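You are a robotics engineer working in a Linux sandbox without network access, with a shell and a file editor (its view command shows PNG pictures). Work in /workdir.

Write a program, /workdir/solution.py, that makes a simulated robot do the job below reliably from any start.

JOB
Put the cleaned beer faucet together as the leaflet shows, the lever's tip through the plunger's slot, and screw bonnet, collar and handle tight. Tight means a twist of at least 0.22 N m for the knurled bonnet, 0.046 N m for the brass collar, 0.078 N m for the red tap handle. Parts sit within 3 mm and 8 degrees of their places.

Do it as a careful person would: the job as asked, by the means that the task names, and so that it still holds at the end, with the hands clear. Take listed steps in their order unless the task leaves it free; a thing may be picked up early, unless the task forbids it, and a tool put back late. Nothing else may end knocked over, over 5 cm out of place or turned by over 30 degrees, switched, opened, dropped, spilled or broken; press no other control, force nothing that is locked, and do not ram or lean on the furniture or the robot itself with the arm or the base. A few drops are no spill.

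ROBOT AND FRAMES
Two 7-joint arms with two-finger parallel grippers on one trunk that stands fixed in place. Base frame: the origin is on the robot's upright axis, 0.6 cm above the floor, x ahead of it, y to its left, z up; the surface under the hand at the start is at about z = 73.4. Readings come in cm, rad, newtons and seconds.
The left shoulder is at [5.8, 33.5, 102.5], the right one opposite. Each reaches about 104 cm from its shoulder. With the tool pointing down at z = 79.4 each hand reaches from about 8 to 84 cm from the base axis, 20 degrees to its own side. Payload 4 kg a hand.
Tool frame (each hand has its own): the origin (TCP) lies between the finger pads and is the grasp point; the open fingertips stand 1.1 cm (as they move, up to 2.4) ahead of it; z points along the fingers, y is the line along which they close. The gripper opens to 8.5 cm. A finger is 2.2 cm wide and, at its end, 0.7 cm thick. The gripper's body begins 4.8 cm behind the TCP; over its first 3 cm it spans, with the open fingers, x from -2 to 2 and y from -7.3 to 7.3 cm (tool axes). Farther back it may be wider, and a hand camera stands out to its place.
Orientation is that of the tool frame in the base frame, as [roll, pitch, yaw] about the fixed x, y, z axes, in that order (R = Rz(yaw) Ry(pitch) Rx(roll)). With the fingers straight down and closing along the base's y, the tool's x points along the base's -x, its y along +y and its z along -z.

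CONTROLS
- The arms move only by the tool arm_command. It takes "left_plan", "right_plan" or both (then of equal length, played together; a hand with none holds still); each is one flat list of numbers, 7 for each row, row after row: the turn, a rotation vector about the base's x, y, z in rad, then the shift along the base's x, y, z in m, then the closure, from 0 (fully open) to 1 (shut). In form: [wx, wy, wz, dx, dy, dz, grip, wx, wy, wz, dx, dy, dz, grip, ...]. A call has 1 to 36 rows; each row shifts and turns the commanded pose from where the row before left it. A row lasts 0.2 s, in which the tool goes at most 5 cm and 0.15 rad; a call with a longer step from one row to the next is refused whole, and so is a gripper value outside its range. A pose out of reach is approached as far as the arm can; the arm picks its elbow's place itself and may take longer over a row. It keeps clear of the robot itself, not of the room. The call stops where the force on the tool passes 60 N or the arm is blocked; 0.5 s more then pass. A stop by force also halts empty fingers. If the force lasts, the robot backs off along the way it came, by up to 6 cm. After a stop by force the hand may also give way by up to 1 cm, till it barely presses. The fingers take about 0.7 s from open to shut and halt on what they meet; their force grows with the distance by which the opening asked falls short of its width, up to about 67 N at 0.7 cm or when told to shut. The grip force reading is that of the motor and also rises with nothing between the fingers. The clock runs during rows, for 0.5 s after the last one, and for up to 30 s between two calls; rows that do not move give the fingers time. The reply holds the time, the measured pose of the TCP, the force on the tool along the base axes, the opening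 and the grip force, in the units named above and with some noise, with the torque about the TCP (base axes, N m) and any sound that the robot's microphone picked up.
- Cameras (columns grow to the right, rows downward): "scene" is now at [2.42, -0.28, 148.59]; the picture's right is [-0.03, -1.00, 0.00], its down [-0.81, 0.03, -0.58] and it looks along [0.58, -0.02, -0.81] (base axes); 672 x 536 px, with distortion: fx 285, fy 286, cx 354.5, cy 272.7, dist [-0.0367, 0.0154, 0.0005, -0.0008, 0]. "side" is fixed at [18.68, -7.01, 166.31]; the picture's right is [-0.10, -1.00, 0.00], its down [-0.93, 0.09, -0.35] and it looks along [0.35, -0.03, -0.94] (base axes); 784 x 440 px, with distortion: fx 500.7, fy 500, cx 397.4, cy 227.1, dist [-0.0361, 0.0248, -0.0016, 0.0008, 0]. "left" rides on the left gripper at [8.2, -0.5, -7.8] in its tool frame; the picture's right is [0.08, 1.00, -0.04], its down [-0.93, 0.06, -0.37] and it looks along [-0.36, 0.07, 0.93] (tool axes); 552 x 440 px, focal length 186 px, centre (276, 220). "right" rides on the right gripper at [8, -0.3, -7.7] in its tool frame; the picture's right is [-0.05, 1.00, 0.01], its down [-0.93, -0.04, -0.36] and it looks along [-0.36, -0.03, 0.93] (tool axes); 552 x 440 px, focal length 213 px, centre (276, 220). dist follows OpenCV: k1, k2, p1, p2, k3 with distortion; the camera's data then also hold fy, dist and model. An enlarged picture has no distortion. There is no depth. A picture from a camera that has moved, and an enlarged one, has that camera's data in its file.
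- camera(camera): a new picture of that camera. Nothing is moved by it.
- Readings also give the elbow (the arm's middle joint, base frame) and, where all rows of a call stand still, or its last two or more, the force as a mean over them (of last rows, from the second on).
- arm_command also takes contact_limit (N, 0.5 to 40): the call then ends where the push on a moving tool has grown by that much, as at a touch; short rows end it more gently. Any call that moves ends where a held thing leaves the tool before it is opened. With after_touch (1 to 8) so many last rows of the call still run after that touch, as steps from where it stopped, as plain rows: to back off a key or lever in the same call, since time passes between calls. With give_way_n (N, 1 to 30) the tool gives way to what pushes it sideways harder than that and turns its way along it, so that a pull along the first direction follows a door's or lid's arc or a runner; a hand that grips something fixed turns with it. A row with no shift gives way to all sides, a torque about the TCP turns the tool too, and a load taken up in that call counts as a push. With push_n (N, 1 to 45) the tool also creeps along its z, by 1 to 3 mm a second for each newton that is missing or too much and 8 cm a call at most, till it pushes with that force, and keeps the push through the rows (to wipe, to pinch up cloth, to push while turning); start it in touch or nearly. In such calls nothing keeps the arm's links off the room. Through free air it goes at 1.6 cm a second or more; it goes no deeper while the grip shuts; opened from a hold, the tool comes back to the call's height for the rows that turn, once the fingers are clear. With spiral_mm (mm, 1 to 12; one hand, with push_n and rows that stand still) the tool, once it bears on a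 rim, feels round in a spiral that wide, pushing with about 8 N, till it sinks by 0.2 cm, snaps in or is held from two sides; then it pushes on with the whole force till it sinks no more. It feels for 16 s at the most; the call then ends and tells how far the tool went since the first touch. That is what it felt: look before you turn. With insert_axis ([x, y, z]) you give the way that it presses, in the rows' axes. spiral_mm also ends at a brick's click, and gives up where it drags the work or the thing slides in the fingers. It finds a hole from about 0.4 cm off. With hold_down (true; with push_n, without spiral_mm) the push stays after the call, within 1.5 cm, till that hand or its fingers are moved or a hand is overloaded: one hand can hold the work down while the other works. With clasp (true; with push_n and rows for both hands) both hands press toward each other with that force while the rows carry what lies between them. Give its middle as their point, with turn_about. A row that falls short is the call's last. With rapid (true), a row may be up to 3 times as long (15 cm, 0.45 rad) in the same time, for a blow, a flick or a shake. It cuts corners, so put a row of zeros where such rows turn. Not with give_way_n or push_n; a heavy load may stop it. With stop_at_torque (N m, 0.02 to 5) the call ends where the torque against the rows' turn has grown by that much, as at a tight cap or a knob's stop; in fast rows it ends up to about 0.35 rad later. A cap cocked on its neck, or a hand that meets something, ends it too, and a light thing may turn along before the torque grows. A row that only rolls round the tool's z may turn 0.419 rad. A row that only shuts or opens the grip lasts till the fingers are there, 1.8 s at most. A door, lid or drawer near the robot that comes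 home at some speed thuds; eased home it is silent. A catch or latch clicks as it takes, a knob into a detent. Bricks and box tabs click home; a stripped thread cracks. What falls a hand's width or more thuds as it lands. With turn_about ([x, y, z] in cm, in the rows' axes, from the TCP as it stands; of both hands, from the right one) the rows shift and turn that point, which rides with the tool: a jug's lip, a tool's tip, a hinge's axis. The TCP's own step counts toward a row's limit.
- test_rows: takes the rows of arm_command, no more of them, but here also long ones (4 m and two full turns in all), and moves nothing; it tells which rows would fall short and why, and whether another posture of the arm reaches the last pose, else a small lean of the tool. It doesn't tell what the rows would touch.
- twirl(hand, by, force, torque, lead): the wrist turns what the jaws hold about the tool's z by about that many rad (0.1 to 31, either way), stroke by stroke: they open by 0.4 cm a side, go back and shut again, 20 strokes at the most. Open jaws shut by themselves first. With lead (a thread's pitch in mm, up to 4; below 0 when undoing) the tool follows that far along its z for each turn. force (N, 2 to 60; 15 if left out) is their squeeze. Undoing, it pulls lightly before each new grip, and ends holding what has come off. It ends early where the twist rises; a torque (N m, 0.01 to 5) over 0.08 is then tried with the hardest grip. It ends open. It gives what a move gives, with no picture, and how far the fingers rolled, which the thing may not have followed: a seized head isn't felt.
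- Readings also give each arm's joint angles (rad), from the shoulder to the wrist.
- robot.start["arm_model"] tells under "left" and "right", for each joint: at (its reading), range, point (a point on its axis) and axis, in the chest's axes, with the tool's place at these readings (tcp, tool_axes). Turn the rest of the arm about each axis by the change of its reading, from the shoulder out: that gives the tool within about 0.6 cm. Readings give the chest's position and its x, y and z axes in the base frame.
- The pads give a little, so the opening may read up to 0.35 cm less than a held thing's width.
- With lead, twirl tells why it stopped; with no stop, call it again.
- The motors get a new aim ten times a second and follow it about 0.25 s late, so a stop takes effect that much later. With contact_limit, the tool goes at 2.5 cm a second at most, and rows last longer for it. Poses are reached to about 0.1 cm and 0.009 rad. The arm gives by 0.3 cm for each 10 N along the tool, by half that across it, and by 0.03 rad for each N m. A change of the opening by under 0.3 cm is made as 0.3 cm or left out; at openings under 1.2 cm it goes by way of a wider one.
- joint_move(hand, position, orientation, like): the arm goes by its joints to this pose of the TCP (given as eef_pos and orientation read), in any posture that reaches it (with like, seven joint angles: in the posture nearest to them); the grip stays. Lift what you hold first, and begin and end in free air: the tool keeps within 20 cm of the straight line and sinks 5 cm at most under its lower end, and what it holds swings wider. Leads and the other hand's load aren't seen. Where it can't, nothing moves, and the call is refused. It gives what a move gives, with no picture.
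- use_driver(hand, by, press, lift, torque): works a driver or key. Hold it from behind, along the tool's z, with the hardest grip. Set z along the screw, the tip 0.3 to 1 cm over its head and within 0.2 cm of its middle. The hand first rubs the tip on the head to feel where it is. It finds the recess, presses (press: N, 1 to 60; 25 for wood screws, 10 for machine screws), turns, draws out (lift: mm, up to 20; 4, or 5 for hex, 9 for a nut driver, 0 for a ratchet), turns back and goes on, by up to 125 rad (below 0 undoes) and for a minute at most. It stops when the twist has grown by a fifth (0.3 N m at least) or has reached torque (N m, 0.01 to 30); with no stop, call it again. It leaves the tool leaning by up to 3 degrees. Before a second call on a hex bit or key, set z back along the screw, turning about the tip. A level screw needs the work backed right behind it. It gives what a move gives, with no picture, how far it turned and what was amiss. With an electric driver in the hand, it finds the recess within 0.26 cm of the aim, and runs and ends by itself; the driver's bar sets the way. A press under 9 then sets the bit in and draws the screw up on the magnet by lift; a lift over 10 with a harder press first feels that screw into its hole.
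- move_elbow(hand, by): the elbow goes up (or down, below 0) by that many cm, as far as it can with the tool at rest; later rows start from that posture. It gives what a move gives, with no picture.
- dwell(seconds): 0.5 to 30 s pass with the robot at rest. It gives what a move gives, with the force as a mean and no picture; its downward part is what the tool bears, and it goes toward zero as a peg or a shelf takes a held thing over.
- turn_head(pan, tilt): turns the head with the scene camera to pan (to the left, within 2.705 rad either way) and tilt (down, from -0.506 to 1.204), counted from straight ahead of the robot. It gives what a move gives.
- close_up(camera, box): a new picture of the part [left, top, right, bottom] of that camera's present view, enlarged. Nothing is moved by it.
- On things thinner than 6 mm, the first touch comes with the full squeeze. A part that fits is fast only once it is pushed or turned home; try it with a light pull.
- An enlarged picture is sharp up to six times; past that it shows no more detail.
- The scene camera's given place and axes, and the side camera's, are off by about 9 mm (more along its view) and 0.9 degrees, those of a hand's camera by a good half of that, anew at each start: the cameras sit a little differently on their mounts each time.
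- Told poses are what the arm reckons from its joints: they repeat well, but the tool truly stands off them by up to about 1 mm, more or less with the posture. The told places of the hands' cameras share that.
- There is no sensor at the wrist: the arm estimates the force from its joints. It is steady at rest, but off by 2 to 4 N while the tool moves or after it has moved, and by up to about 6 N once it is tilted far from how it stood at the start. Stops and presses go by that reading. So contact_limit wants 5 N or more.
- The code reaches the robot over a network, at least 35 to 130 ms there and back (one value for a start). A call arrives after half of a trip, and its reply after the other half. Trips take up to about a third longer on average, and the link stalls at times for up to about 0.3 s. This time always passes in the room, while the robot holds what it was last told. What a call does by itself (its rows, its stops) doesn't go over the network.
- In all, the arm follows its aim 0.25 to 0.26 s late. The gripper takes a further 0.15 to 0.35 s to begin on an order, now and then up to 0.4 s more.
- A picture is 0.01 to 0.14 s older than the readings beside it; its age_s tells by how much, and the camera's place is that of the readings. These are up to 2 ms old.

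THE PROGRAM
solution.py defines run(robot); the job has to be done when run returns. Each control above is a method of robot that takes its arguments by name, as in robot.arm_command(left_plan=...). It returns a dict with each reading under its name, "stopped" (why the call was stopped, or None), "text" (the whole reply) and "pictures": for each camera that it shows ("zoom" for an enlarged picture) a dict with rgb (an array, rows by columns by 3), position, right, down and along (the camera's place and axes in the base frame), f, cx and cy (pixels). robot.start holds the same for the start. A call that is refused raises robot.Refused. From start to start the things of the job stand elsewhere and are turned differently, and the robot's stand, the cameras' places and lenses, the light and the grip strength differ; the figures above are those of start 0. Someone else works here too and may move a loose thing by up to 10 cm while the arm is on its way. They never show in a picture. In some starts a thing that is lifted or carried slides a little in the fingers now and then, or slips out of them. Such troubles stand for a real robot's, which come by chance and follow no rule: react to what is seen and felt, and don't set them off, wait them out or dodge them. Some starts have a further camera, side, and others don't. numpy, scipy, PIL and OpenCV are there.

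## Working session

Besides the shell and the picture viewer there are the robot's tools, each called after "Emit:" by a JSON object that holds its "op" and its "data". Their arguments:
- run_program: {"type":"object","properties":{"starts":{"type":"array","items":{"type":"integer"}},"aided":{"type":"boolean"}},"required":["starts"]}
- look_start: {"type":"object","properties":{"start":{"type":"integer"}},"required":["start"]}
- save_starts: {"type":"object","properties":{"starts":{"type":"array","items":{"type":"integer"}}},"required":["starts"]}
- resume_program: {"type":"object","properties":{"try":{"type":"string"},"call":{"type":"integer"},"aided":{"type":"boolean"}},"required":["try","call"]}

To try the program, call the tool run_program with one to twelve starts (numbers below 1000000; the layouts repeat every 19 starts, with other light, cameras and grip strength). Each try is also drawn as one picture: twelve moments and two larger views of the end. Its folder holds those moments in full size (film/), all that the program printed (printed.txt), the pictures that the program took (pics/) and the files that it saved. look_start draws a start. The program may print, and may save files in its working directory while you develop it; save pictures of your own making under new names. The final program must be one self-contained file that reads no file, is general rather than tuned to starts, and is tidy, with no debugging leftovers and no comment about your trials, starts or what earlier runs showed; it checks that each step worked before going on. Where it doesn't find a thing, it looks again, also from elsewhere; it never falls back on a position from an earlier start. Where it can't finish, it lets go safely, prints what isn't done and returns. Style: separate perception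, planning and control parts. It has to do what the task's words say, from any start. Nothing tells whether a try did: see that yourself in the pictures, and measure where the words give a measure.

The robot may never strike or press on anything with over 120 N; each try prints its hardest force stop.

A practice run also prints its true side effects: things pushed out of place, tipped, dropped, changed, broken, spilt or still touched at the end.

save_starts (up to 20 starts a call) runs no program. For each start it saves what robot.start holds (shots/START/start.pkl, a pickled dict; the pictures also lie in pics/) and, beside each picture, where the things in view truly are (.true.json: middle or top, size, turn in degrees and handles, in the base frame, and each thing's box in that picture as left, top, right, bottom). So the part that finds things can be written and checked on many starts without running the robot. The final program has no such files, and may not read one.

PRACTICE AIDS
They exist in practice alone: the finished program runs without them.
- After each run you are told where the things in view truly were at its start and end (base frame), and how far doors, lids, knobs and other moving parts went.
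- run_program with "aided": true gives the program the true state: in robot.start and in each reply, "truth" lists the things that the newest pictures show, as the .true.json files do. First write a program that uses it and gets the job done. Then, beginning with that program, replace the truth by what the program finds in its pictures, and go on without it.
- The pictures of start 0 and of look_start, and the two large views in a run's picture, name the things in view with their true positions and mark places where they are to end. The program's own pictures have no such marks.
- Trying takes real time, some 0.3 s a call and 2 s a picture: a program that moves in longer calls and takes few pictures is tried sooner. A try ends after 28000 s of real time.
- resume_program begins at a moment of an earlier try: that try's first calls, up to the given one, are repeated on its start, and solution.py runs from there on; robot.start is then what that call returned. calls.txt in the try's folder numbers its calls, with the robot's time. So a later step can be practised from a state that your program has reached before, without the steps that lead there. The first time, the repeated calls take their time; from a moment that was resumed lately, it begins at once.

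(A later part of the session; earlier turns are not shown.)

```bash
cd /workdir && cat src/g_bench.py src/h_plan.py
```

```text
# ======================================================================================
# Perception: the things on the table
# ======================================================================================

def spot(solids, views, height, scale=1.0, growth=0.0, cell=0.55, turns=yaws(40), reach=(24, 32, 0)):
    """The best placing of a thing that stands at a known height anywhere in the views."""
    found = []
    for view in views:
        middle = view.on_level(view.size / 2, height)
        guesses = [Body(solids, middle, axes, scale) for axes in turns]
        found += search(guesses, [view], cell, reach, Z * np.pi / 20, growth)
    return max(found, key=lambda body: body.support)


def measure_faucet(rough, views):
    """Place and size of the faucet, from hand pictures taken some way apart."""
    guesses = [rough.moved(growth=more) for more in (-0.03, 0, 0.03)]
    found = search(guesses, views, 0.25, (4, 4, 2.5), 0.05 * Z, 0.012, count=2)[0]
    return fit(found, views, 0.3, 0.02 * Z, 0.02)


def lying(part):
    """The axes of a part that lies on its side, and the height of its foot."""
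    profile = part.solids[0].profile
    sides = ConvexHull(np.vstack([profile, profile * [-1, 1]])).equations
    out, up, offset = max(sides[sides[:, 0] > 0.9], key=lambda side: side[1] * part.height / 2 + side[2])
    return turn(Y * np.arctan2(out, -up)), -offset


class Bench:
    """What is known of the things on the table."""

    FOUND = 0.3

    def __init__(self, faucet):
        self.faucet, self.scale = faucet, faucet.scale
        self.table = faucet.at(-Z * FAUCET_HEIGHT)[2]
        self.stands = {}  # the board, the plunger's rest and the leaflet
        self.loose = {}   # where each loose part was seen last
        self.fitted = {}  # how far along its way in each part on the faucet sits

    def goal(self, part, along, spin=np.eye(3)):
        """A part on its way into the faucet."""
        axes = self.faucet.axes @ (ALONG_X if part is PLUNGER else np.eye(3)) @ spin
        return Body(part.solids, self.faucet.position + axes[:, 2] * along * self.scale, axes, self.scale)

    def along(self, part, body):
        return self.goal(part, 0).local(body.position)[2]

    def bodies(self, but=None):
        parts = {**self.loose, **{part: self.goal(part, along) for part, along in self.fitted.items()}}
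        return [self.faucet, *(body for key, body in {**self.stands, **parts}.items() if key != but)]

    def ceiling(self):
        """A height that clears the faucet and all its parts."""
        return max(body.skin[:, 2].max() for body in self.bodies(but="leaflet")) + 1.5

    def ground(self, points, part=None):
        """The height of what would carry a part at each of the points."""
        heights = np.full(np.shape(points)[:-1], self.table)
        for stand in filter(None, (self.faucet, self.stands.get("rest"), self.stands.get("board"))):
            corner = stand.solids[0].corners.max(axis=0)
            heights = np.where((abs(stand.local(points)) < corner)[..., :2].all(axis=-1),
                               stand.at(corner)[2], heights)
        holders, height = (WASHER_PEGS, PEG_SHOULDER) if part in WASHERS else ([SOCKET], SOCKET_FLOOR)
        if part in (LEVER, *WASHERS) and "board" in self.stands:
            for holder in self.stands["board"].at(holders):
                heights = np.where(np.linalg.norm(level(points - holder), axis=-1) < 0.55,
                                   self.table + height * self.scale, heights)
        return heights

    # ---- stands

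    def find_stands(self, views, wide_view):
        board = spot(LOADED_BOARD, views, self.table, self.scale, cell=0.7)
        rest = spot(LOADED_REST, views, self.table, self.scale, cell=0.4)
        facing = [axes for axes in yaws(40) if axes[0, 1] > 0.7]
        leaflet = spot(LEAFLET, [wide_view], self.table, 1.0, 0.04, 1.6, facing, (36, 48, 0))
        for name, solids, body in (("board", BOARD, board), ("rest", REST, rest), ("leaflet", LEAFLET, leaflet)):
            show(name, body)  # DEV
            if body.support > 0.35:
                self.stands[name] = Body(solids, body.position, body.axes, body.scale)

    def follow_board(self, view):
        """Fit the board anew; tells whether it is still about where it was."""
        board = search([self.stands["board"]], [view], 0.25, (1.2, 1.2, 0), 0.05 * Z, count=1,
                       screens=self.bodies(but="board"))[0]
        show("board", board)  # DEV
        if board.support > self.FOUND:
            self.stands["board"] = board
        return board.support > self.FOUND

    def follow_faucet(self, views):
        """Fit the faucet anew, so that the errors of this arm's posture drop out."""
        faucet = fit(self.faucet, views, 0.2, 0.01 * Z, screens=self.bodies()[1:], spreads=(10, 6, 4, 2.5, 1.5, 1.5))
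        show("faucet", faucet)  # DEV
        if faucet.support > self.FOUND:
            self.faucet = faucet

    # ---- parts

    def _likeliest(self, part, candidates, views):
        others = self.bodies(but=part)
        for body in candidates:
            colours = np.vstack([view.colours(body, others) for view in views])
            likeness = np.mean(part.looks(*colours.T)) if len(colours) else 0
            body.detail = body.support, likeness, np.median(colours, axis=0) if len(colours) else 0  # DEV
            body.support *= min(1, likeness / 0.5)
            if part in WASHERS and part not in self.fitted and body.position[2] > self.ground(body.middle) + 0.5:
                body.support *= 1.25  # on its peg, rather than behind it
        candidates.sort(key=lambda body: -body.support)  # DEV
        for body in candidates[:2]: show(part.name, body)  # DEV
        best = max(candidates, key=lambda body: body.support)
        return best if best.support > self.FOUND else None

    def track(self, part, last, views, reach):
        """The part, if it is within `reach` of where it was and rests in the same way."""
        upright = abs(last.axis[2]) > 0.9
        turns = yaws(1 if upright or reach < 3 else 24)
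        guesses = [Body(part.solids, last.middle + spin @ (last.position - last.middle), spin @ last.axes,
                        self.scale) for spin in turns]
        ground = None if part is PLUNGER else lambda points: self.ground(points, part)
        found = search(guesses, views, 0.16 if upright else 0.25, (reach, reach, 0),
                       Z * (0 if upright else np.pi / 12), count=3 if reach < 3 else 8,
                       screens=self.bodies(but=part), ground=ground)
        return self._likeliest(part, found, views)

    def follow_parts(self, wanted, view):
        """Check on a part and its neighbours, any of which may have been moved."""
        near = self.loose[wanted].middle
        if length(self.stands["board"].position - near) < 12:
            self.follow_board(view)
        for part, last in self.loose.items():
            if length(level(last.middle - near)) < 7:
                found = self.track(part, last, [view], 1.2) or self.track(part, last, [view], 11)
                if not found and part is wanted:
                    raise Setback(f"the {part.name} isn't where it was")
                self.loose[part] = found or last

    def find(self, part, view, near):
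        """The part, if it rests in any way near the given point."""
        axes, height = lying(part)
        postures = [] if part in WASHERS else [(spin @ axes, height) for spin in yaws(24)]
        postures += [(np.eye(3), 0)] * (part is not PLUNGER) + [(UPSIDE_DOWN, part.height)] * (part is BONNET)
        guesses = [Body(part.solids, level(near - axes[:, 2] * part.height / 2)
                        + Z * (self.ground(near, part) + height * self.scale), axes, self.scale)
                   for axes, height in postures]
        found = search(guesses, [view], 0.2, (5, 5, 0), Z * np.pi / 12, count=6,
                       screens=self.bodies(but=part), ground=lambda points: self.ground(points, part))
        return self._likeliest(part, found, [view])

    def stem_top(self, views):
        """The top of the lever, which may lean in the neck."""
        upright = Body(STEM, self.faucet.at(Z * BALL_MIDDLE), self.faucet.axes, self.scale)
        screens = self.bodies(but=LEVER)
        leaning = [upright.moved(spin=spin) for spin in grid(0.04, (0.2, 0.2, 0))]
        likeliest = max(leaning, key=lambda stem: sum(match(stem, np.zeros((1, 3)), view, 0.1) for view in views))
        stem, other = (fit(guess, views, 0.015, 0.03, screens=screens) for guess in (upright, likeliest))
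        show("stem", stem); show("stem", other)  # DEV
        return (other if other.support > stem.support + 0.1 else stem).at(Z * (STEM_TOP - BALL_MIDDLE))

    def on_faucet(self, part, view, expected):
        """How far along its way in the part is seen to sit, or None."""
        guess = self.goal(part, expected)
        reach = (0.6, 0.6, 0) if part is PLUNGER else (0, 0, 0.8)
        screens = self.bodies(but=part)
        found = [fit(body, [view], 0.03, 0.02, screens=screens)
                 for body in (guess, *search([guess], [view], 0.1, reach, count=2, screens=screens))]
        best = self._likeliest(part, found, [view])
        return best and self.along(part, best)


def in_hand(part, held, view):
    """How the part lies in the fingers now; it may have slid or swung between the pads."""
    view = view.from_tool()
    pivot = held.at(Z * part.hold)
    swung = [Body(held.solids, pivot + turn(Y * angle) @ (held.position - pivot),
                  turn(Y * angle) @ held.axes, held.scale) for angle in np.linspace(-0.6, 0.6, 13)]
    slid = search(swung, [view], 0.1, (1.2, 0, 1.8), 0.1 * Y, count=2)
    same, *others = (fit(body, [view], (0.06, 0.04, 0.06), (0.01, 0.02, 0.01)) for body in (held, *slid))
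    other = max(others, key=lambda body: body.support)
    show("held was", held); show("held same", same); show("held other", other)  # DEV
    return other if other.support > same.support + 0.08 else same


def key_turned(body, views, screens, angles):
    """The lever or plunger, turned about its axis to where its blade or slot is seen."""
    def score(angle):
        key = Body(body.solids[1:], body.position, body.axes @ turn(Z * angle), body.scale)
        traces = [Trace(key, view, 5, [shank, *screens], gap=2.0) for view in views]
        offsets, trust = np.hstack([trace.nearest_edges(2) for trace in traces])
        return np.sum(trust * np.exp(-0.5 * (offsets / 1.5) ** 2)) / (len(trust) + 10)

    shank = Body(body.solids[:1], body.position, body.axes, body.scale)
    scores = [score(angle) for angle in angles]
    note("key", np.degrees(angles[int(np.argmax(scores))]), np.round(scores, 2))  # DEV
    return body.moved(spin=body.axis * angles[int(np.argmax(scores))])


# ======================================================================================
# Planning
# ======================================================================================

UPPER_ARM, FOREARM, WRIST_TO_TCP, REACH = 42.1, 31.4, 30.95, 72.3
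SPARE = 1.0  # how much wider than a part the jaws open
LIFT = 4.2   # how far the hand rises to be clear of a part, or of its holder


def carrier(held, body):
    """The pose of the hand that brings a held body to the given place."""
    axes = body.axes @ held.axes.T
    return pose(body.position - axes @ held.position, axes)


def wrist(arm, hand):
    return hand.position - WRIST_TO_TCP * hand.axis - arm.shoulder


def within_reach(arm, hand):
    """The pose, leaned outward as far as the arm needs to get there."""
    for _ in range(60):
        if length(wrist(arm, hand)) < REACH + 0.3:
            break
        hand = hand.moved(spin=0.015 * unit(np.cross(hand.axis, hand.position - arm.shoulder)))
    return hand


def strain(arm, hand):
    """How awkward a pose is for the arm; infinite if its joints can't do it."""
    way = wrist(arm, hand)
    span = length(way)
    if not 32 < span < REACH:
        return np.inf
    way = way / span
    dip = np.arccos((span ** 2 + FOREARM ** 2 - UPPER_ARM ** 2) / (2 * span * FOREARM))
    forearm = (way * np.cos(dip) - unit(Z - way * way[2]) * np.sin(dip)) @ hand.axes
    bend, roll = np.arccos(forearm[2]), arm.sign * heading(-forearm) % (2 * np.pi)
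    elbow = span * way - FOREARM * hand.axes @ forearm
    if not (0.45 < bend < 1.95 and 0.4 < roll < 5.2 and elbow @ unit(level(way)) > 4):
        return np.inf
    return 2 * np.arccos(min(-hand.axis[2], 1)) + 0.04 * (roll - 2) ** 2 + 0.08 * max(span - 69, 0)


class Surroundings:
    """The things that a hand has to keep clear of."""

    def __init__(self, bench, but):
        self.bodies, self.table = bench.bodies(but), bench.table
        skins = [skin for body in self.bodies for skin in body.skins]
        self.points = np.vstack(skins)
        self.firsts = np.cumsum([0] + [len(skin) for skin in skins[:-1]])

    def crowding(self, hand, opening):
        """How cramped a pose is; infinite if the hand would touch something."""
        solids = gripper(round(opening, 1))
        fingers, bulk = pads(round(opening, 1)) + solids[2:4], solids[4:] + [HAND_CAMERA]
        if min(hand.at(solid.corners)[:, 2].min() for solid in bulk) < self.table + 0.8:
            return np.inf
        points = hand.local(self.points)
        gaps = np.ones(len(points))
        for group, margin in ((fingers, 0.9), (bulk, 3.0)):
            for solid in group:
                near = ((points - solid.middle) ** 2).sum(axis=1) < (solid.radius + margin) ** 2
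                gaps[near] = np.minimum(gaps[near], solid.gaps(points[near]) / margin)
        gaps = np.minimum.reduceat(gaps, self.firsts)
        return np.inf if gaps.min() < 0.04 else float(np.sum((1 - gaps) ** 2))

    def blindness(self, hand, point):
        """A cost for a pose from above which the hand's camera can't see the point."""
        eye = hand.at(HAND_CAMERA.corners.max(axis=0) * [0.85, 0, 1]) + 3 * Z
        return 0.7 * any(body.hides(point[None], eye)[0] for body in self.bodies)


def grasp(part, body, spin, pitch):
    """The hand's pose with the pads closed across the part's axis, pitched about the closing line."""
    axes = body.axes @ spin @ pitch @ DOWN
    beyond = part.depth * body.scale - fingertip_reach(part.width * body.scale)
    return pose(body.at(Z * part.hold) + axes[:, 2] * beyond, axes)


def grasps(part, body, floor):
    """The ways to take a part where it rests, with the fingertips above the floor."""
    if part is PLUNGER:
        spins, pitches = yaws(90), [-np.pi / 2]
    elif body.axis[2] > 0.9:
        spins, pitches = yaws(24), np.radians(np.arange(-24, 25, 4))
    else:
        upward = turn(Z * heading(body.axes[2]))
        spins, pitches = [upward @ spin for spin in yaws(2)], np.radians(np.arange(-90, 91, 5))
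    tips = np.vstack([pad.corners for pad in pads(round(part.width * body.scale, 1))])
    for pitch in turn(np.outer(pitches, Y)):
        for spin in spins:
            hand = grasp(part, body, spin, pitch)
            if hand.axis[2] < -0.6:
                hand.position[2] += max(floor + 0.12 - hand.at(tips)[:, 2].min(), 0)
                yield hand


def release_point(part, held):
    """How far in a part is carried; one with fingertips beyond its foot slides the last bit."""
    tips = np.vstack([pad.corners for pad in pads(round(part.width * held.scale, 1))])
    return part.seat + max(0.08 - held.local(tips)[:, 2].min(), 0)


def plan_placing(arm, part, held, bench, surroundings, bound=np.inf):
    """The cost and the turn about its axis with which a held part is best put on the faucet."""
    options, seated = [], bench.goal(part, release_point(part, held))
    back = seated.axis * (part.mouth + part.stand_off - part.seat) * bench.scale
    for spin in yaws(2 if part.keyed else 24):
        hand = carrier(held, pose(seated.position, seated.axes @ spin))
        options.append((max(strain(arm, hand), strain(arm, pose(hand.position + back, hand.axes))), spin, hand))
    best = bound, None
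    for cost, spin, hand in sorted(options, key=lambda option: option[0]):
        if cost >= best[0]:
            break
        cost += surroundings.crowding(hand.moved(0.5 * seated.axis), part.width * bench.scale + SPARE) / 4
        if cost < best[0]:
            best = cost, spin
    return best


def plan_pick(arms, part, bench):
    """The arm and the grasp with which a part is best taken to the faucet."""
    body, surroundings = bench.loose[part], Surroundings(bench, but=part)
    options = [(max(strain(arm, hand), strain(arm, pose(hand.position + LIFT * Z, hand.axes))), arm, hand)
               for hand in grasps(part, body, bench.ground(body.middle)) for arm in arms]
    best = np.inf, None, None
    for cost, arm, hand in sorted(options, key=lambda option: option[0]):
        if cost >= best[0]:
            break
        cost += surroundings.crowding(hand, part.width * bench.scale + SPARE)
        if cost < best[0]:
            cost += surroundings.blindness(hand, body.middle)
            more, spin = plan_placing(arm, part, body.seen_from(hand), bench, surroundings, best[0] - cost)
            if spin is not None:
                best = cost + more, arm, hand
    if best[1] is None:
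        raise Setback(f"there is no way to take the {part.name}")
    note("plan", part.name, best[0], best[1].side, best[1]._split(best[2], 2.7))  # DEV
    return best[1:]


def plan_twirl(arms, part, bench):
    """The arm, and its turn about the part's axis, with which a part is best screwed down."""
    def cost(option):
        arm, spin = option
        hand = grasp(part, bench.goal(part, part.seat + 1), spin, np.eye(3))
        return strain(arm, hand) + 0.005 * length(hand.position - arm.position)

    best = min(((arm, spin) for arm in arms for spin in yaws(24)), key=cost)
    if cost(best) == np.inf:
        raise Setback(f"no hand reaches the {part.name} from above")
    return best


def overhead(arm, hand, ceiling, load=None):
    """The pose raised until the hand and its load clear the ceiling."""
    points = [solid.corners for solid in (*gripper(round(arm.opening, 1)), HAND_CAMERA)]
    lowest = hand.at(np.vstack(points + ([load.skin] if load else [])))[:, 2].min()
    return within_reach(arm, hand.moved(Z * max(ceiling - lowest, 0)))
```

```bash
cd /workdir && cat src/k_arm.py src/m_job.py; cat dev/hooks.py dev/e13.py dev/mk.sh dev/lg.sh
```

```text
# ======================================================================================
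# Control: the arms and the cameras
# ======================================================================================

def lens_of(picture):
    return picture["f"], np.array([picture["cx"], picture["cy"]]), np.array(np.shape(picture["rgb"])[1::-1])


def zoom_box(lens, seen, span):
    """The part of a camera's view that holds `span` cm round a point given in its axes."""
    f, centre, size = lens
    middle = centre + f * seen[:2] / seen[2]
    zoom = np.clip(size[1] * seen[2] ** 2 / (2 * span * f * length(seen)), 1.05, 6)
    half = size / zoom / 2
    middle = np.clip(middle, half, size - half)
    return [float(v) for v in (*(middle - half), *(middle + half))]


class Head:
    """The scene camera on the head."""

    def __init__(self, robot):
        self.robot, self.mount = robot, Mount()
        robot.turn_head(pan=0.0, tilt=0.9)
        self.picture = robot.camera(camera="scene")["pictures"]["scene"]

    def look(self, point, span):
        eye, axes = View(self.picture, Mount()).pose()
        box = zoom_box(lens_of(self.picture), (point - eye) @ axes, span)
        picture = self.robot.close_up(camera="scene", box=box)["pictures"]["zoom"]
        view = View(picture, self.mount)
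        keep(None, view, picture)  # DEV
        return view


class Arm:
    """One arm with its gripper and its camera."""

    OPEN = 8.5
    EASY_POSTURE = [-0.6, 0.35, 0.0, 1.65, 0.0, 1.15, 1.55]
    STEP = 0.1  # the arm takes up its aim in steps of this length

    def __init__(self, robot, side):
        self.robot, self.side = robot, side
        self.sign = 1 if side == "left" else -1
        self.shoulder = np.array(robot.start["chest position"]) + [5.8, 33.5 * self.sign, 0]
        self.mount, self.camera_seats = Mount(), []
        self._read(robot.start)
        self.aim, self.opening = self.pose, min(self.width, self.OPEN)
        picture = robot.start["pictures"].get(side) or robot.camera(camera=side)["pictures"][side]
        self.lens = lens_of(picture)
        self._view(picture)

    # ---- readings

    @property
    def pose(self):
        return pose(self.position, self.axes)

    def _read(self, reply):
        def reading(name):
            return np.array(reply[f"{self.side}_{name}"], float)

        self.position, self.width = reading("eef_pos"), float(reading("width"))
        self.axes = Rotation.from_euler("xyz", reading("orientation")).as_matrix()
        self.force = reading("mean force" if f"{self.side}_mean force" in reply else "force")
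        self.joints = reading("joint angles")

    def _call(self, control, **arguments):
        reply = control(**arguments)
        self._read(reply)
        trace(self, reply, arguments)  # DEV
        return reply

    # ---- camera

    def _view(self, picture):
        view = View(picture, self.mount)
        self.camera_seats.append(self.axes.T @ np.c_[view.told_axes, view.told_position - self.position])
        seat = np.median(self.camera_seats, axis=0)
        self.camera = pose(seat[:, 3], Rotation.from_matrix(seat[:, :3]).as_matrix())
        hand = carrier(self.camera, pose(view.told_position, view.told_axes))
        view.hand = Body(gripper(round(self.width, 1)), hand.position, hand.axes)
        keep(self, view, picture)  # DEV
        return view

    def look(self, point, span):
        """An enlarged picture that shows at least `span` cm round the point."""
        seen = (self.camera.riding(self).local(point) - self.mount.error[:3]) @ turn(self.mount.error[3:])
        reply = self.robot.close_up(camera=self.side, box=zoom_box(self.lens, seen, span))
        return self._view(reply["pictures"]["zoom"])

    # ---- moves

    def _split(self, hand, roll):
        """An orientation as a lean off the vertical and a yaw, with the wrist rolled about so far."""
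        lean = turn_between(-Z, hand.axis)
        about = heading(wrist(self, hand)) + self.sign * roll
        return np.r_[turn_vector(lean), about + wrapped(heading(-(lean.T @ hand.axes)[:, 0]) - about)]

    def _rows(self, stations, step):
        """Rows that lead the aim through the stations, never past the wrist's end stop."""
        rows, start = [], self._split(self.aim, np.pi - self.joints[6])
        for before, after in zip([self.aim, *stations], stations):
            end, axes, way = self._split(after, 2.7), before.axes, after.position - before.position
            if abs(wrapped(end[3] - start[3])) < 0.2 and length(level(way)) < 8:
                end[3] = start[3] + wrapped(end[3] - start[3])
            swing = length((end - start)[:3]) + abs(end[3] - start[3])
            count = int(np.ceil(max(length(way) / step, swing / 0.14, 1)))
            for between in np.linspace(start, end, count + 1)[1:]:
                following = turn(between[:3]) @ pointing_down(between[3])
                rows.append(np.r_[turn_vector(following @ axes.T), way / count / 100])
                axes = following
            start = end
        return rows

    def play(self, stations=(), step=4.0, rest=1, **options):
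        """Go through the stations and stand still for some rows; tells why it stopped early, if so."""
        rows = self._rows(stations, step) + [np.zeros(6)] * rest
        closure = np.clip(1 - self.opening / self.OPEN, 0, 1)
        for first in range(0, len(rows), 36):
            plan = [float(v) for row in rows[first:first + 36] for v in (*row, closure)]
            stopped = self._call(self.robot.arm_command, **{f"{self.side}_plan": plan}, **options)["stopped"]
            if stopped:
                self.aim = self.pose
                return stopped
        self.aim = stations[-1] if stations else self.aim
        return None

    def go(self, *stations, step=4.0, **options):
        """Go through stations in free air."""
        for route in (stations, stations[-1:]):
            stopped = self.play(route, step, **options)
            if stopped:
                raise Setback(stopped)
            miss = self.aim.seen_from(self)
            if length(miss.position) < 0.3 and length(turn_vector(miss.axes)) < 0.04:
                return
            self.aim = self.pose
        raise Setback(f"the {self.side} hand fell short of its goal")

    def park(self):
        """Go aside, out of the way of the other arm and out of the head's sight, elbow up."""
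        aside = pose([40, 58 * self.sign, 100], pointing_down(2.2 * self.sign))
        if abs(self.joints - self.EASY_POSTURE)[[2, 4]].max() < 0.8 and self.joints[1] > 0:
            self.go(aside)
            return
        for station in (None, aside, pose([32, 36 * self.sign, 104], aside.axes)):
            if station:
                self.play([station])
            try:
                self._call(self.robot.joint_move, hand=self.side, position=aside.position.tolist(),
                           orientation=Rotation.from_matrix(aside.axes).as_euler("xyz").tolist(),
                           like=self.EASY_POSTURE)
                return
            except self.robot.Refused as why:
                note("refused", why)  # DEV
            finally:
                self.aim = self.pose
        self.go(aside)

    @property
    def parked(self):
        return self.position[1] * self.sign > 56 and self.position[2] > 98

    def settle(self, point, target):
        """Bring a point that rides with the tool as close to its target as the arm's steps allow."""
        for _ in range(4):
            miss = target - self.pose.at(point)
            if abs(miss).max() < 0.6 * self.STEP:
                return
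            slack = np.clip(self.aim.position - self.position, -0.7 * self.STEP, 0.7 * self.STEP)
            self.aim = pose(self.position + slack, self.aim.axes)
            steps = np.where(abs(miss) < 0.6 * self.STEP, 0, np.round(miss / self.STEP))
            self.go(pose(self.position + self.STEP * steps, self.aim.axes))

    def feel_in(self, direction):
        """Press lightly and feel round until the held part sinks in."""
        self.play(rest=3, push_n=8, spiral_mm=3, insert_axis=[float(v) for v in direction])
        self.aim = self.pose

    def jaws(self, opening):
        self.opening = opening
        self.play(rest=3)

    def twirl(self, by, torque):
        """Screw what lies between the jaws; gives how far they rolled and whether the torque was met."""
        reply = self._call(self.robot.twirl, hand=self.side, by=by, force=15, torque=torque,
                           lead=float(np.copysign(1.5, by)))
        self.aim, self.opening = self.pose, self.width
        return abs(reply.get("fingers rolled", 0)), "torque asked" in (reply["stopped"] or "")


# ======================================================================================
# Control: the job
# ======================================================================================

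class Assembly:
    TABLE = 73.4  # about where the table is, until the faucet is measured

    def __init__(self, robot):
        self.robot = robot
        self.arms = [Arm(robot, side) for side in ("left", "right")]
        self.head = self.bench = self.held = None

    # ---- getting about

    def park(self, arm):
        if not arm.parked:
            arm.go(overhead(arm, arm.pose, self.bench.ceiling()), rest=0)
            arm.park()

    def travel(self, arm, hand, load=None):
        """Go over everything to above the pose."""
        for other in self.arms:
            if other is not arm:
                self.park(other)
        ceiling = self.bench.ceiling()
        arm.go(overhead(arm, arm.pose, ceiling, load), overhead(arm, hand, ceiling, load))

    # ---- looking round

    def table_views(self):
        return [self.head.look(np.array([59, y, self.TABLE]), 23) for y in (30, 0, -30)]

    def survey(self):
        for arm in self.arms:
            arm.park()
        self.head = Head(self.robot)
        tag("survey")  # DEV
        views = self.table_views()
        rough = spot(FAUCET, views, self.TABLE + FAUCET_HEIGHT, growth=0.045)
        close_view = self.head.look(rough.middle, 10)
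        rough = fit(rough, [close_view], (0.3, 0.3, 0), 0.02 * Z, 0.02)
        show("rough", rough)  # DEV
        self.bench = Bench(rough)
        far, near = sorted(self.arms, key=lambda arm: -length(rough.position - arm.shoulder))
        self.calibrate(far, rough)
        self.park(far)
        self.calibrate(near, rough)
        hand_views = []
        tag("faucet")  # DEV
        for offset in ((-7, 0, 10), (0, -6 * near.sign, 10), (3, 3 * near.sign, 10)):
            near.go(within_reach(near, pose(rough.position + offset, pointing_down(1.6 * near.sign))))
            hand_views.append(near.look(rough.position - 3 * Z, 7.5))
        self.bench = Bench(measure_faucet(rough, hand_views))
        show("faucet", self.bench.faucet)  # DEV
        register(close_view, rough, self.bench.faucet)
        self.park(near)
        self.take_stock(views)

    def calibrate(self, arm, faucet):
        tag("fingers")  # DEV
        arm.go(within_reach(arm, pose(faucet.position + [-10, 12 * arm.sign, 13], pointing_down(1.2 * arm.sign))))
        views = []
        for opening, sides in ((arm.OPEN, (-1, 1)), (2.0, (0,))):
            arm.jaws(opening)
            for side in sides:
                pad = arm.pose.at([0.3, side * (opening / 2 + 0.3), fingertip_reach(opening) - 2])
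                views.append((arm.width, arm.look(pad, 2.5)))
        support = calibrate(arm.mount, views)
        note("mount", arm.side, arm.mount.error, support)  # DEV
        arm.opening = arm.OPEN

    def take_stock(self, views):
        bench = self.bench
        tag("stock")  # DEV
        bench.find_stands(views, self.head.look(bench.faucet.position + 22 * X, 38))
        view = self.head.look(bench.stands["board"].position + 2 * Z, 11)
        bench.follow_board(view)
        board, rest = bench.stands["board"], bench.stands["rest"]
        bench.loose[PLUNGER] = Body(PLUNGER.solids, rest.at(NOSE_ON_REST), rest.axes @ ALONG_X, bench.scale)
        for part in (HANDLE, BONNET, LEVER, BLUE_WASHER, BLACK_WASHER, COLLAR):
            guess = Body(part.solids, board.at(Z * BOARD_TOP), board.axes, bench.scale)
            found = bench.track(part, guess, [view], 11)
            if found:
                bench.loose[part] = found

    # ---- taking a part

    def pick(self, part):
        """Take the part and lift it; gives the arm that holds it."""
        bench = self.bench
        tag("pick " + part.name)  # DEV
        for _ in range(3):
            planned = bench.loose[part]
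            arm, hand = plan_pick(self.arms, part, bench)
            arm.opening = part.width * bench.scale + SPARE
            self.travel(arm, hand)
            view = arm.look(planned.middle, 8)
            bench.follow_parts(part, view)
            if abs(bench.loose[part].skin - planned.skin).max() < 0.7:
                break
        else:
            raise Setback(f"the {part.name} doesn't keep still")
        held, body = planned.seen_from(hand), bench.loose[part]
        hand = carrier(held, body)
        arm.go(within_reach(arm, hand.moved(Z * LIFT)))
        close_view = arm.look(body.middle, 1.5 + body.extent)
        body = bench.track(part, body, [close_view], 0.8)
        if not body:
            raise Setback(f"the {part.name} is gone")
        hand = carrier(held, body)
        arm.go(hand.moved(Z * (LIFT - 1)), hand, step=0.5, contact_limit=10)
        arm.settle(np.zeros(3), hand.position)
        self.held = body.seen_from(arm)
        self.held.position[1] -= self.held.at(Z * part.hold)[1]
        arm.jaws(part.width * bench.scale - part.squeeze)
        del bench.loose[part]
        true(part.name)  # DEV
        self.check_grip(arm, part)
        arm.go(hand.moved(Z * LIFT), step=0.5, contact_limit=20)
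        return arm

    def check_grip(self, arm, part):
        if not -0.2 < arm.width - part.width * self.bench.scale < 0.25:
            raise Setback(f"the {part.name} isn't between the pads")

    # ---- putting it on

    def line_up(self, arm, part):
        """Bring the held part before its place and look at both; gives its turn and the entry point."""
        bench = self.bench
        for _ in range(3):
            _, spin = plan_placing(arm, part, self.held, bench, Surroundings(bench, but=part))
            if spin is None:
                raise Setback(f"the {part.name} can't be put on as it is held")
            waiting = bench.goal(part, part.mouth + part.stand_off, spin)
            hand, mouth, views = carrier(self.held, waiting), bench.goal(part, part.mouth).position, []
            aside = min((hand.moved(side * 3.5 * hand.axes[:, 1]) for side in (-1, 1)),
                        key=lambda hand: length(wrist(arm, hand)))
            if length(arm.position - hand.position) > 3:
                self.travel(arm, aside, self.held)
            for station in (aside, hand):
                arm.go(within_reach(arm, station))
                views.append(arm.look((mouth + bench.faucet.position) / 2, 4.2))
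            self.check_grip(arm, part)
            view = arm.look(self.held.riding(arm).middle, 0.8 + 0.7 * self.held.extent)
            self.held = in_hand(part, self.held, view)
            true(part.name); show(part.name, self.held.riding(arm))  # DEV
            if part.keyed:
                key_turned(self.held, [view.from_tool()], (), np.radians(np.arange(-30, 31, 3)))
            for view in views:
                view.load = self.held.riding(view.hand)
            bench.follow_faucet(views)
            if length(turn_vector(self.held.riding(arm).axes @ waiting.axes.T)) < 0.1:
                return spin, bench.stem_top(views) if part.mouth == STEM_TOP else bench.goal(part, part.mouth).position
        raise Setback(f"the {part.name} keeps sliding in the fingers")

    def insert(self, arm, part):
        """Slide the held part home and let go of it."""
        bench = self.bench
        tag("insert " + part.name)  # DEV
        for _ in range(3):
            spin, mouth = self.line_up(arm, part)
            end = release_point(part, self.held)
            entry = bench.goal(part, part.mouth, spin)
            way, offset = entry.axis, mouth - entry.position
            before, inside = (carrier(self.held, entry.moved(offset + way * gap)) for gap in (0.4, -0.4))
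            home = carrier(self.held, bench.goal(part, end - 0.2 * (end == part.seat), spin))
            arm.go(before)
            arm.settle(self.held.position, before.at(self.held.position))
            trim = arm.aim.position - before.position
            arm.play([inside.moved(trim), home.moved(trim)], step=0.3, rest=2, contact_limit=8)
            note("at", self.held.riding(arm).seen_from(bench.goal(part, end)).position)  # DEV
            if bench.along(part, self.held.riding(arm)) > end + 0.22:
                arm.feel_in(-way)
                note("at", self.held.riding(arm).seen_from(bench.goal(part, end)).position)  # DEV
            if bench.along(part, self.held.riding(arm)) < end + 0.22:
                break
            arm.go(before.moved(way), step=0.5, contact_limit=20)
        else:
            raise Setback(f"the {part.name} doesn't go home")
        self.let_go(arm, part)
        bench.fitted[part] = part.seat
        self.inspect(arm, part)

    def let_go(self, arm, part):
        arm.jaws(part.width * self.bench.scale + SPARE)
        self.held = None
        arm.go(within_reach(arm, arm.pose.moved(Z * LIFT)), step=1.5)

    def inspect(self, arm, part):
        """Look how far in a part sits."""
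        bench = self.bench
        view = arm.look(bench.goal(part, 2.5 if part is PLUNGER else 3).position, 4.2)
        bench.follow_faucet([view])
        along = bench.on_faucet(part, view, bench.fitted[part])
        note("along", part.name, along); true(part.name)  # DEV
        return along

    # ---- screwing it down

    def tighten(self, part):
        bench = self.bench
        tag("tighten " + part.name)  # DEV
        arm, spin = plan_twirl(self.arms, part, bench)
        arm.opening = part.width * bench.scale + SPARE
        self.travel(arm, grasp(part, bench.goal(part, part.seat), spin, np.eye(3)))
        self.inspect(arm, part)
        for _ in range(6):
            hand = grasp(part, bench.goal(part, bench.fitted[part]), spin, np.eye(3))
            arm.go(hand, step=0.5, contact_limit=10)
            arm.settle(np.zeros(3), hand.position)
            rolled, met = arm.twirl(31, part.torque)
            bench.fitted[part] = max(bench.fitted[part] - 0.025 * rolled, part.tight)
            self.inspect(arm, part)
            if met and rolled < 0.3:
                break
        arm.go(within_reach(arm, arm.pose.moved(Z * LIFT)), step=1.5)



import pickle, time, traceback
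np.set_printoptions(precision=3, suppress=True, linewidth=260)
_LOG=open('log.txt','w'); _print=print
def print(*a): _print(*a,file=_LOG,flush=True); _print(*a)
def note(*a): _print('   ',*a,file=_LOG,flush=True)
KEPT=[]; TAG=['']; TRUTH={}; NCALL=[0]
SKIP=('t:','left_','right_','chest','head pan','left joints','right joints')
def truth_in(r):
    for t in r.get('truth',[]) or []: TRUTH[t['name']]=t
def trace(arm, r, a):
    truth_in(r)
    extra=' | '.join(l for l in r['text'].split('\n') if not l.startswith(SKIP))
    opts={k:(np.round(v,3).tolist() if not isinstance(v,(str,bool)) else v) for k,v in a.items() if not k.endswith('_plan') and k!='hand'}
    plan=a.get(arm.side+'_plan'); d=''
    if plan: P=np.reshape(plan,(-1,7)); d='n%d d%s'%(len(P),np.round(P[:,3:6].sum(0)*100,2))
    s=arm._split(arm.pose,np.pi-arm.joints[6])
    _print(f"  [{r['t']:.1f}] {arm.side[0]} {d} {opts or ''} p{np.round(arm.position,2)} lean{np.round(s[:2],3)} yaw{s[3]:.3f} f{np.round(arm.force,1)} w{arm.width} g{r[arm.side+'_gripper_force']} {'J'+str(np.round(arm.joints,1)) if not plan or len(P)>9 else ''} {extra}",file=_LOG,flush=True)
def keep(arm, view, picture):
    d={k:v for k,v in picture.items() if k!='rgb'}
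    KEPT.append(dict(pic=d,tag=TAG[0],side=arm.side if arm else 'scene',p=arm.position if arm else None,R=arm.axes if arm else None,w=arm.width if arm else None,hand=(view.hand.position,view.hand.axes) if arm else None,e=view.mount.error.copy(),truth=dict(TRUTH),state=snapshot()))
    view.number=len(KEPT)-1; note('view',view.number,arm.side if arm else 'head')
JOB=[None]
def pack(b): return (b.position.tolist(),b.axes.tolist(),float(b.scale))
def snapshot():
    j=JOB[0]
    if not j or not j.bench: return None
    b=j.bench
    return dict(faucet=pack(b.faucet),table=float(b.table),stands={k:pack(v) for k,v in b.stands.items()},loose={k.name:pack(v) for k,v in b.loose.items()},fitted={k.name:float(v) for k,v in b.fitted.items()},mounts=[a.mount.error.tolist() for a in j.arms]+[j.head.mount.error.tolist()],held=pack(j.held) if getattr(j,'held',None) else None)
def dump(): pickle.dump(KEPT,open('kept.pkl','wb')); note('cpu',time.process_time())
def tag(t): TAG[0]=t; _print('##',t,'cpu %.0f'%time.process_time(),file=_LOG,flush=True)
def show(name,b):
    t=TRUTH.get(name); P={p.name:p for p in PARTS}.get(name)
    err=' ERR%s'%np.round(b.at(Z*P.height/2)-t['centre'],2) if t and P else ''
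    note('FIT',name,b.position,'x',np.round(b.axes[:,0],2),'z',b.axis,'s%.3f sup%.2f'%(b.scale,b.support),*[np.round(x,2) for x in getattr(b,'detail',())],err); return b
def true(name):
    t=TRUTH.get(name); note('TRUE',name,t and (t['centre'],t['yaw'],t['tilt'],t['foot_top_z'])); return t
def run(robot):
  try:
    truth_in(robot.start); job=JOB[0]=Assembly(robot); job.survey(); b=job.bench
    for n in ('drying board','plunger rest','faucet leaflet'): true(n)
    for part in PARTS:
        job.insert(job.pick(part),part)
        if part.torque: job.tighten(part)
    for a in job.arms: job.park(a)
    print('done')
  except Exception: print(traceback.format_exc()[-400:])
  finally: dump()
#!/bin/bash
cd /workdir; cat src/[a-z]_*.py dev/hooks.py "$@" > solution.py; python3 -m py_compile solution.py; date
#!/bin/bash
# lg.sh RUN from-pattern to-pattern
sed -n "/$2/,/$3/p" /workdir/runs/$1/log.txt | grep -v "  view " | sed -E 's/; the commanded pose.*//; s/J\[[^]]*\]//; s/ +/ /g; s/\[ /[/g; s/contact_limit/cl/' | cut -c1-${4:-200}
```

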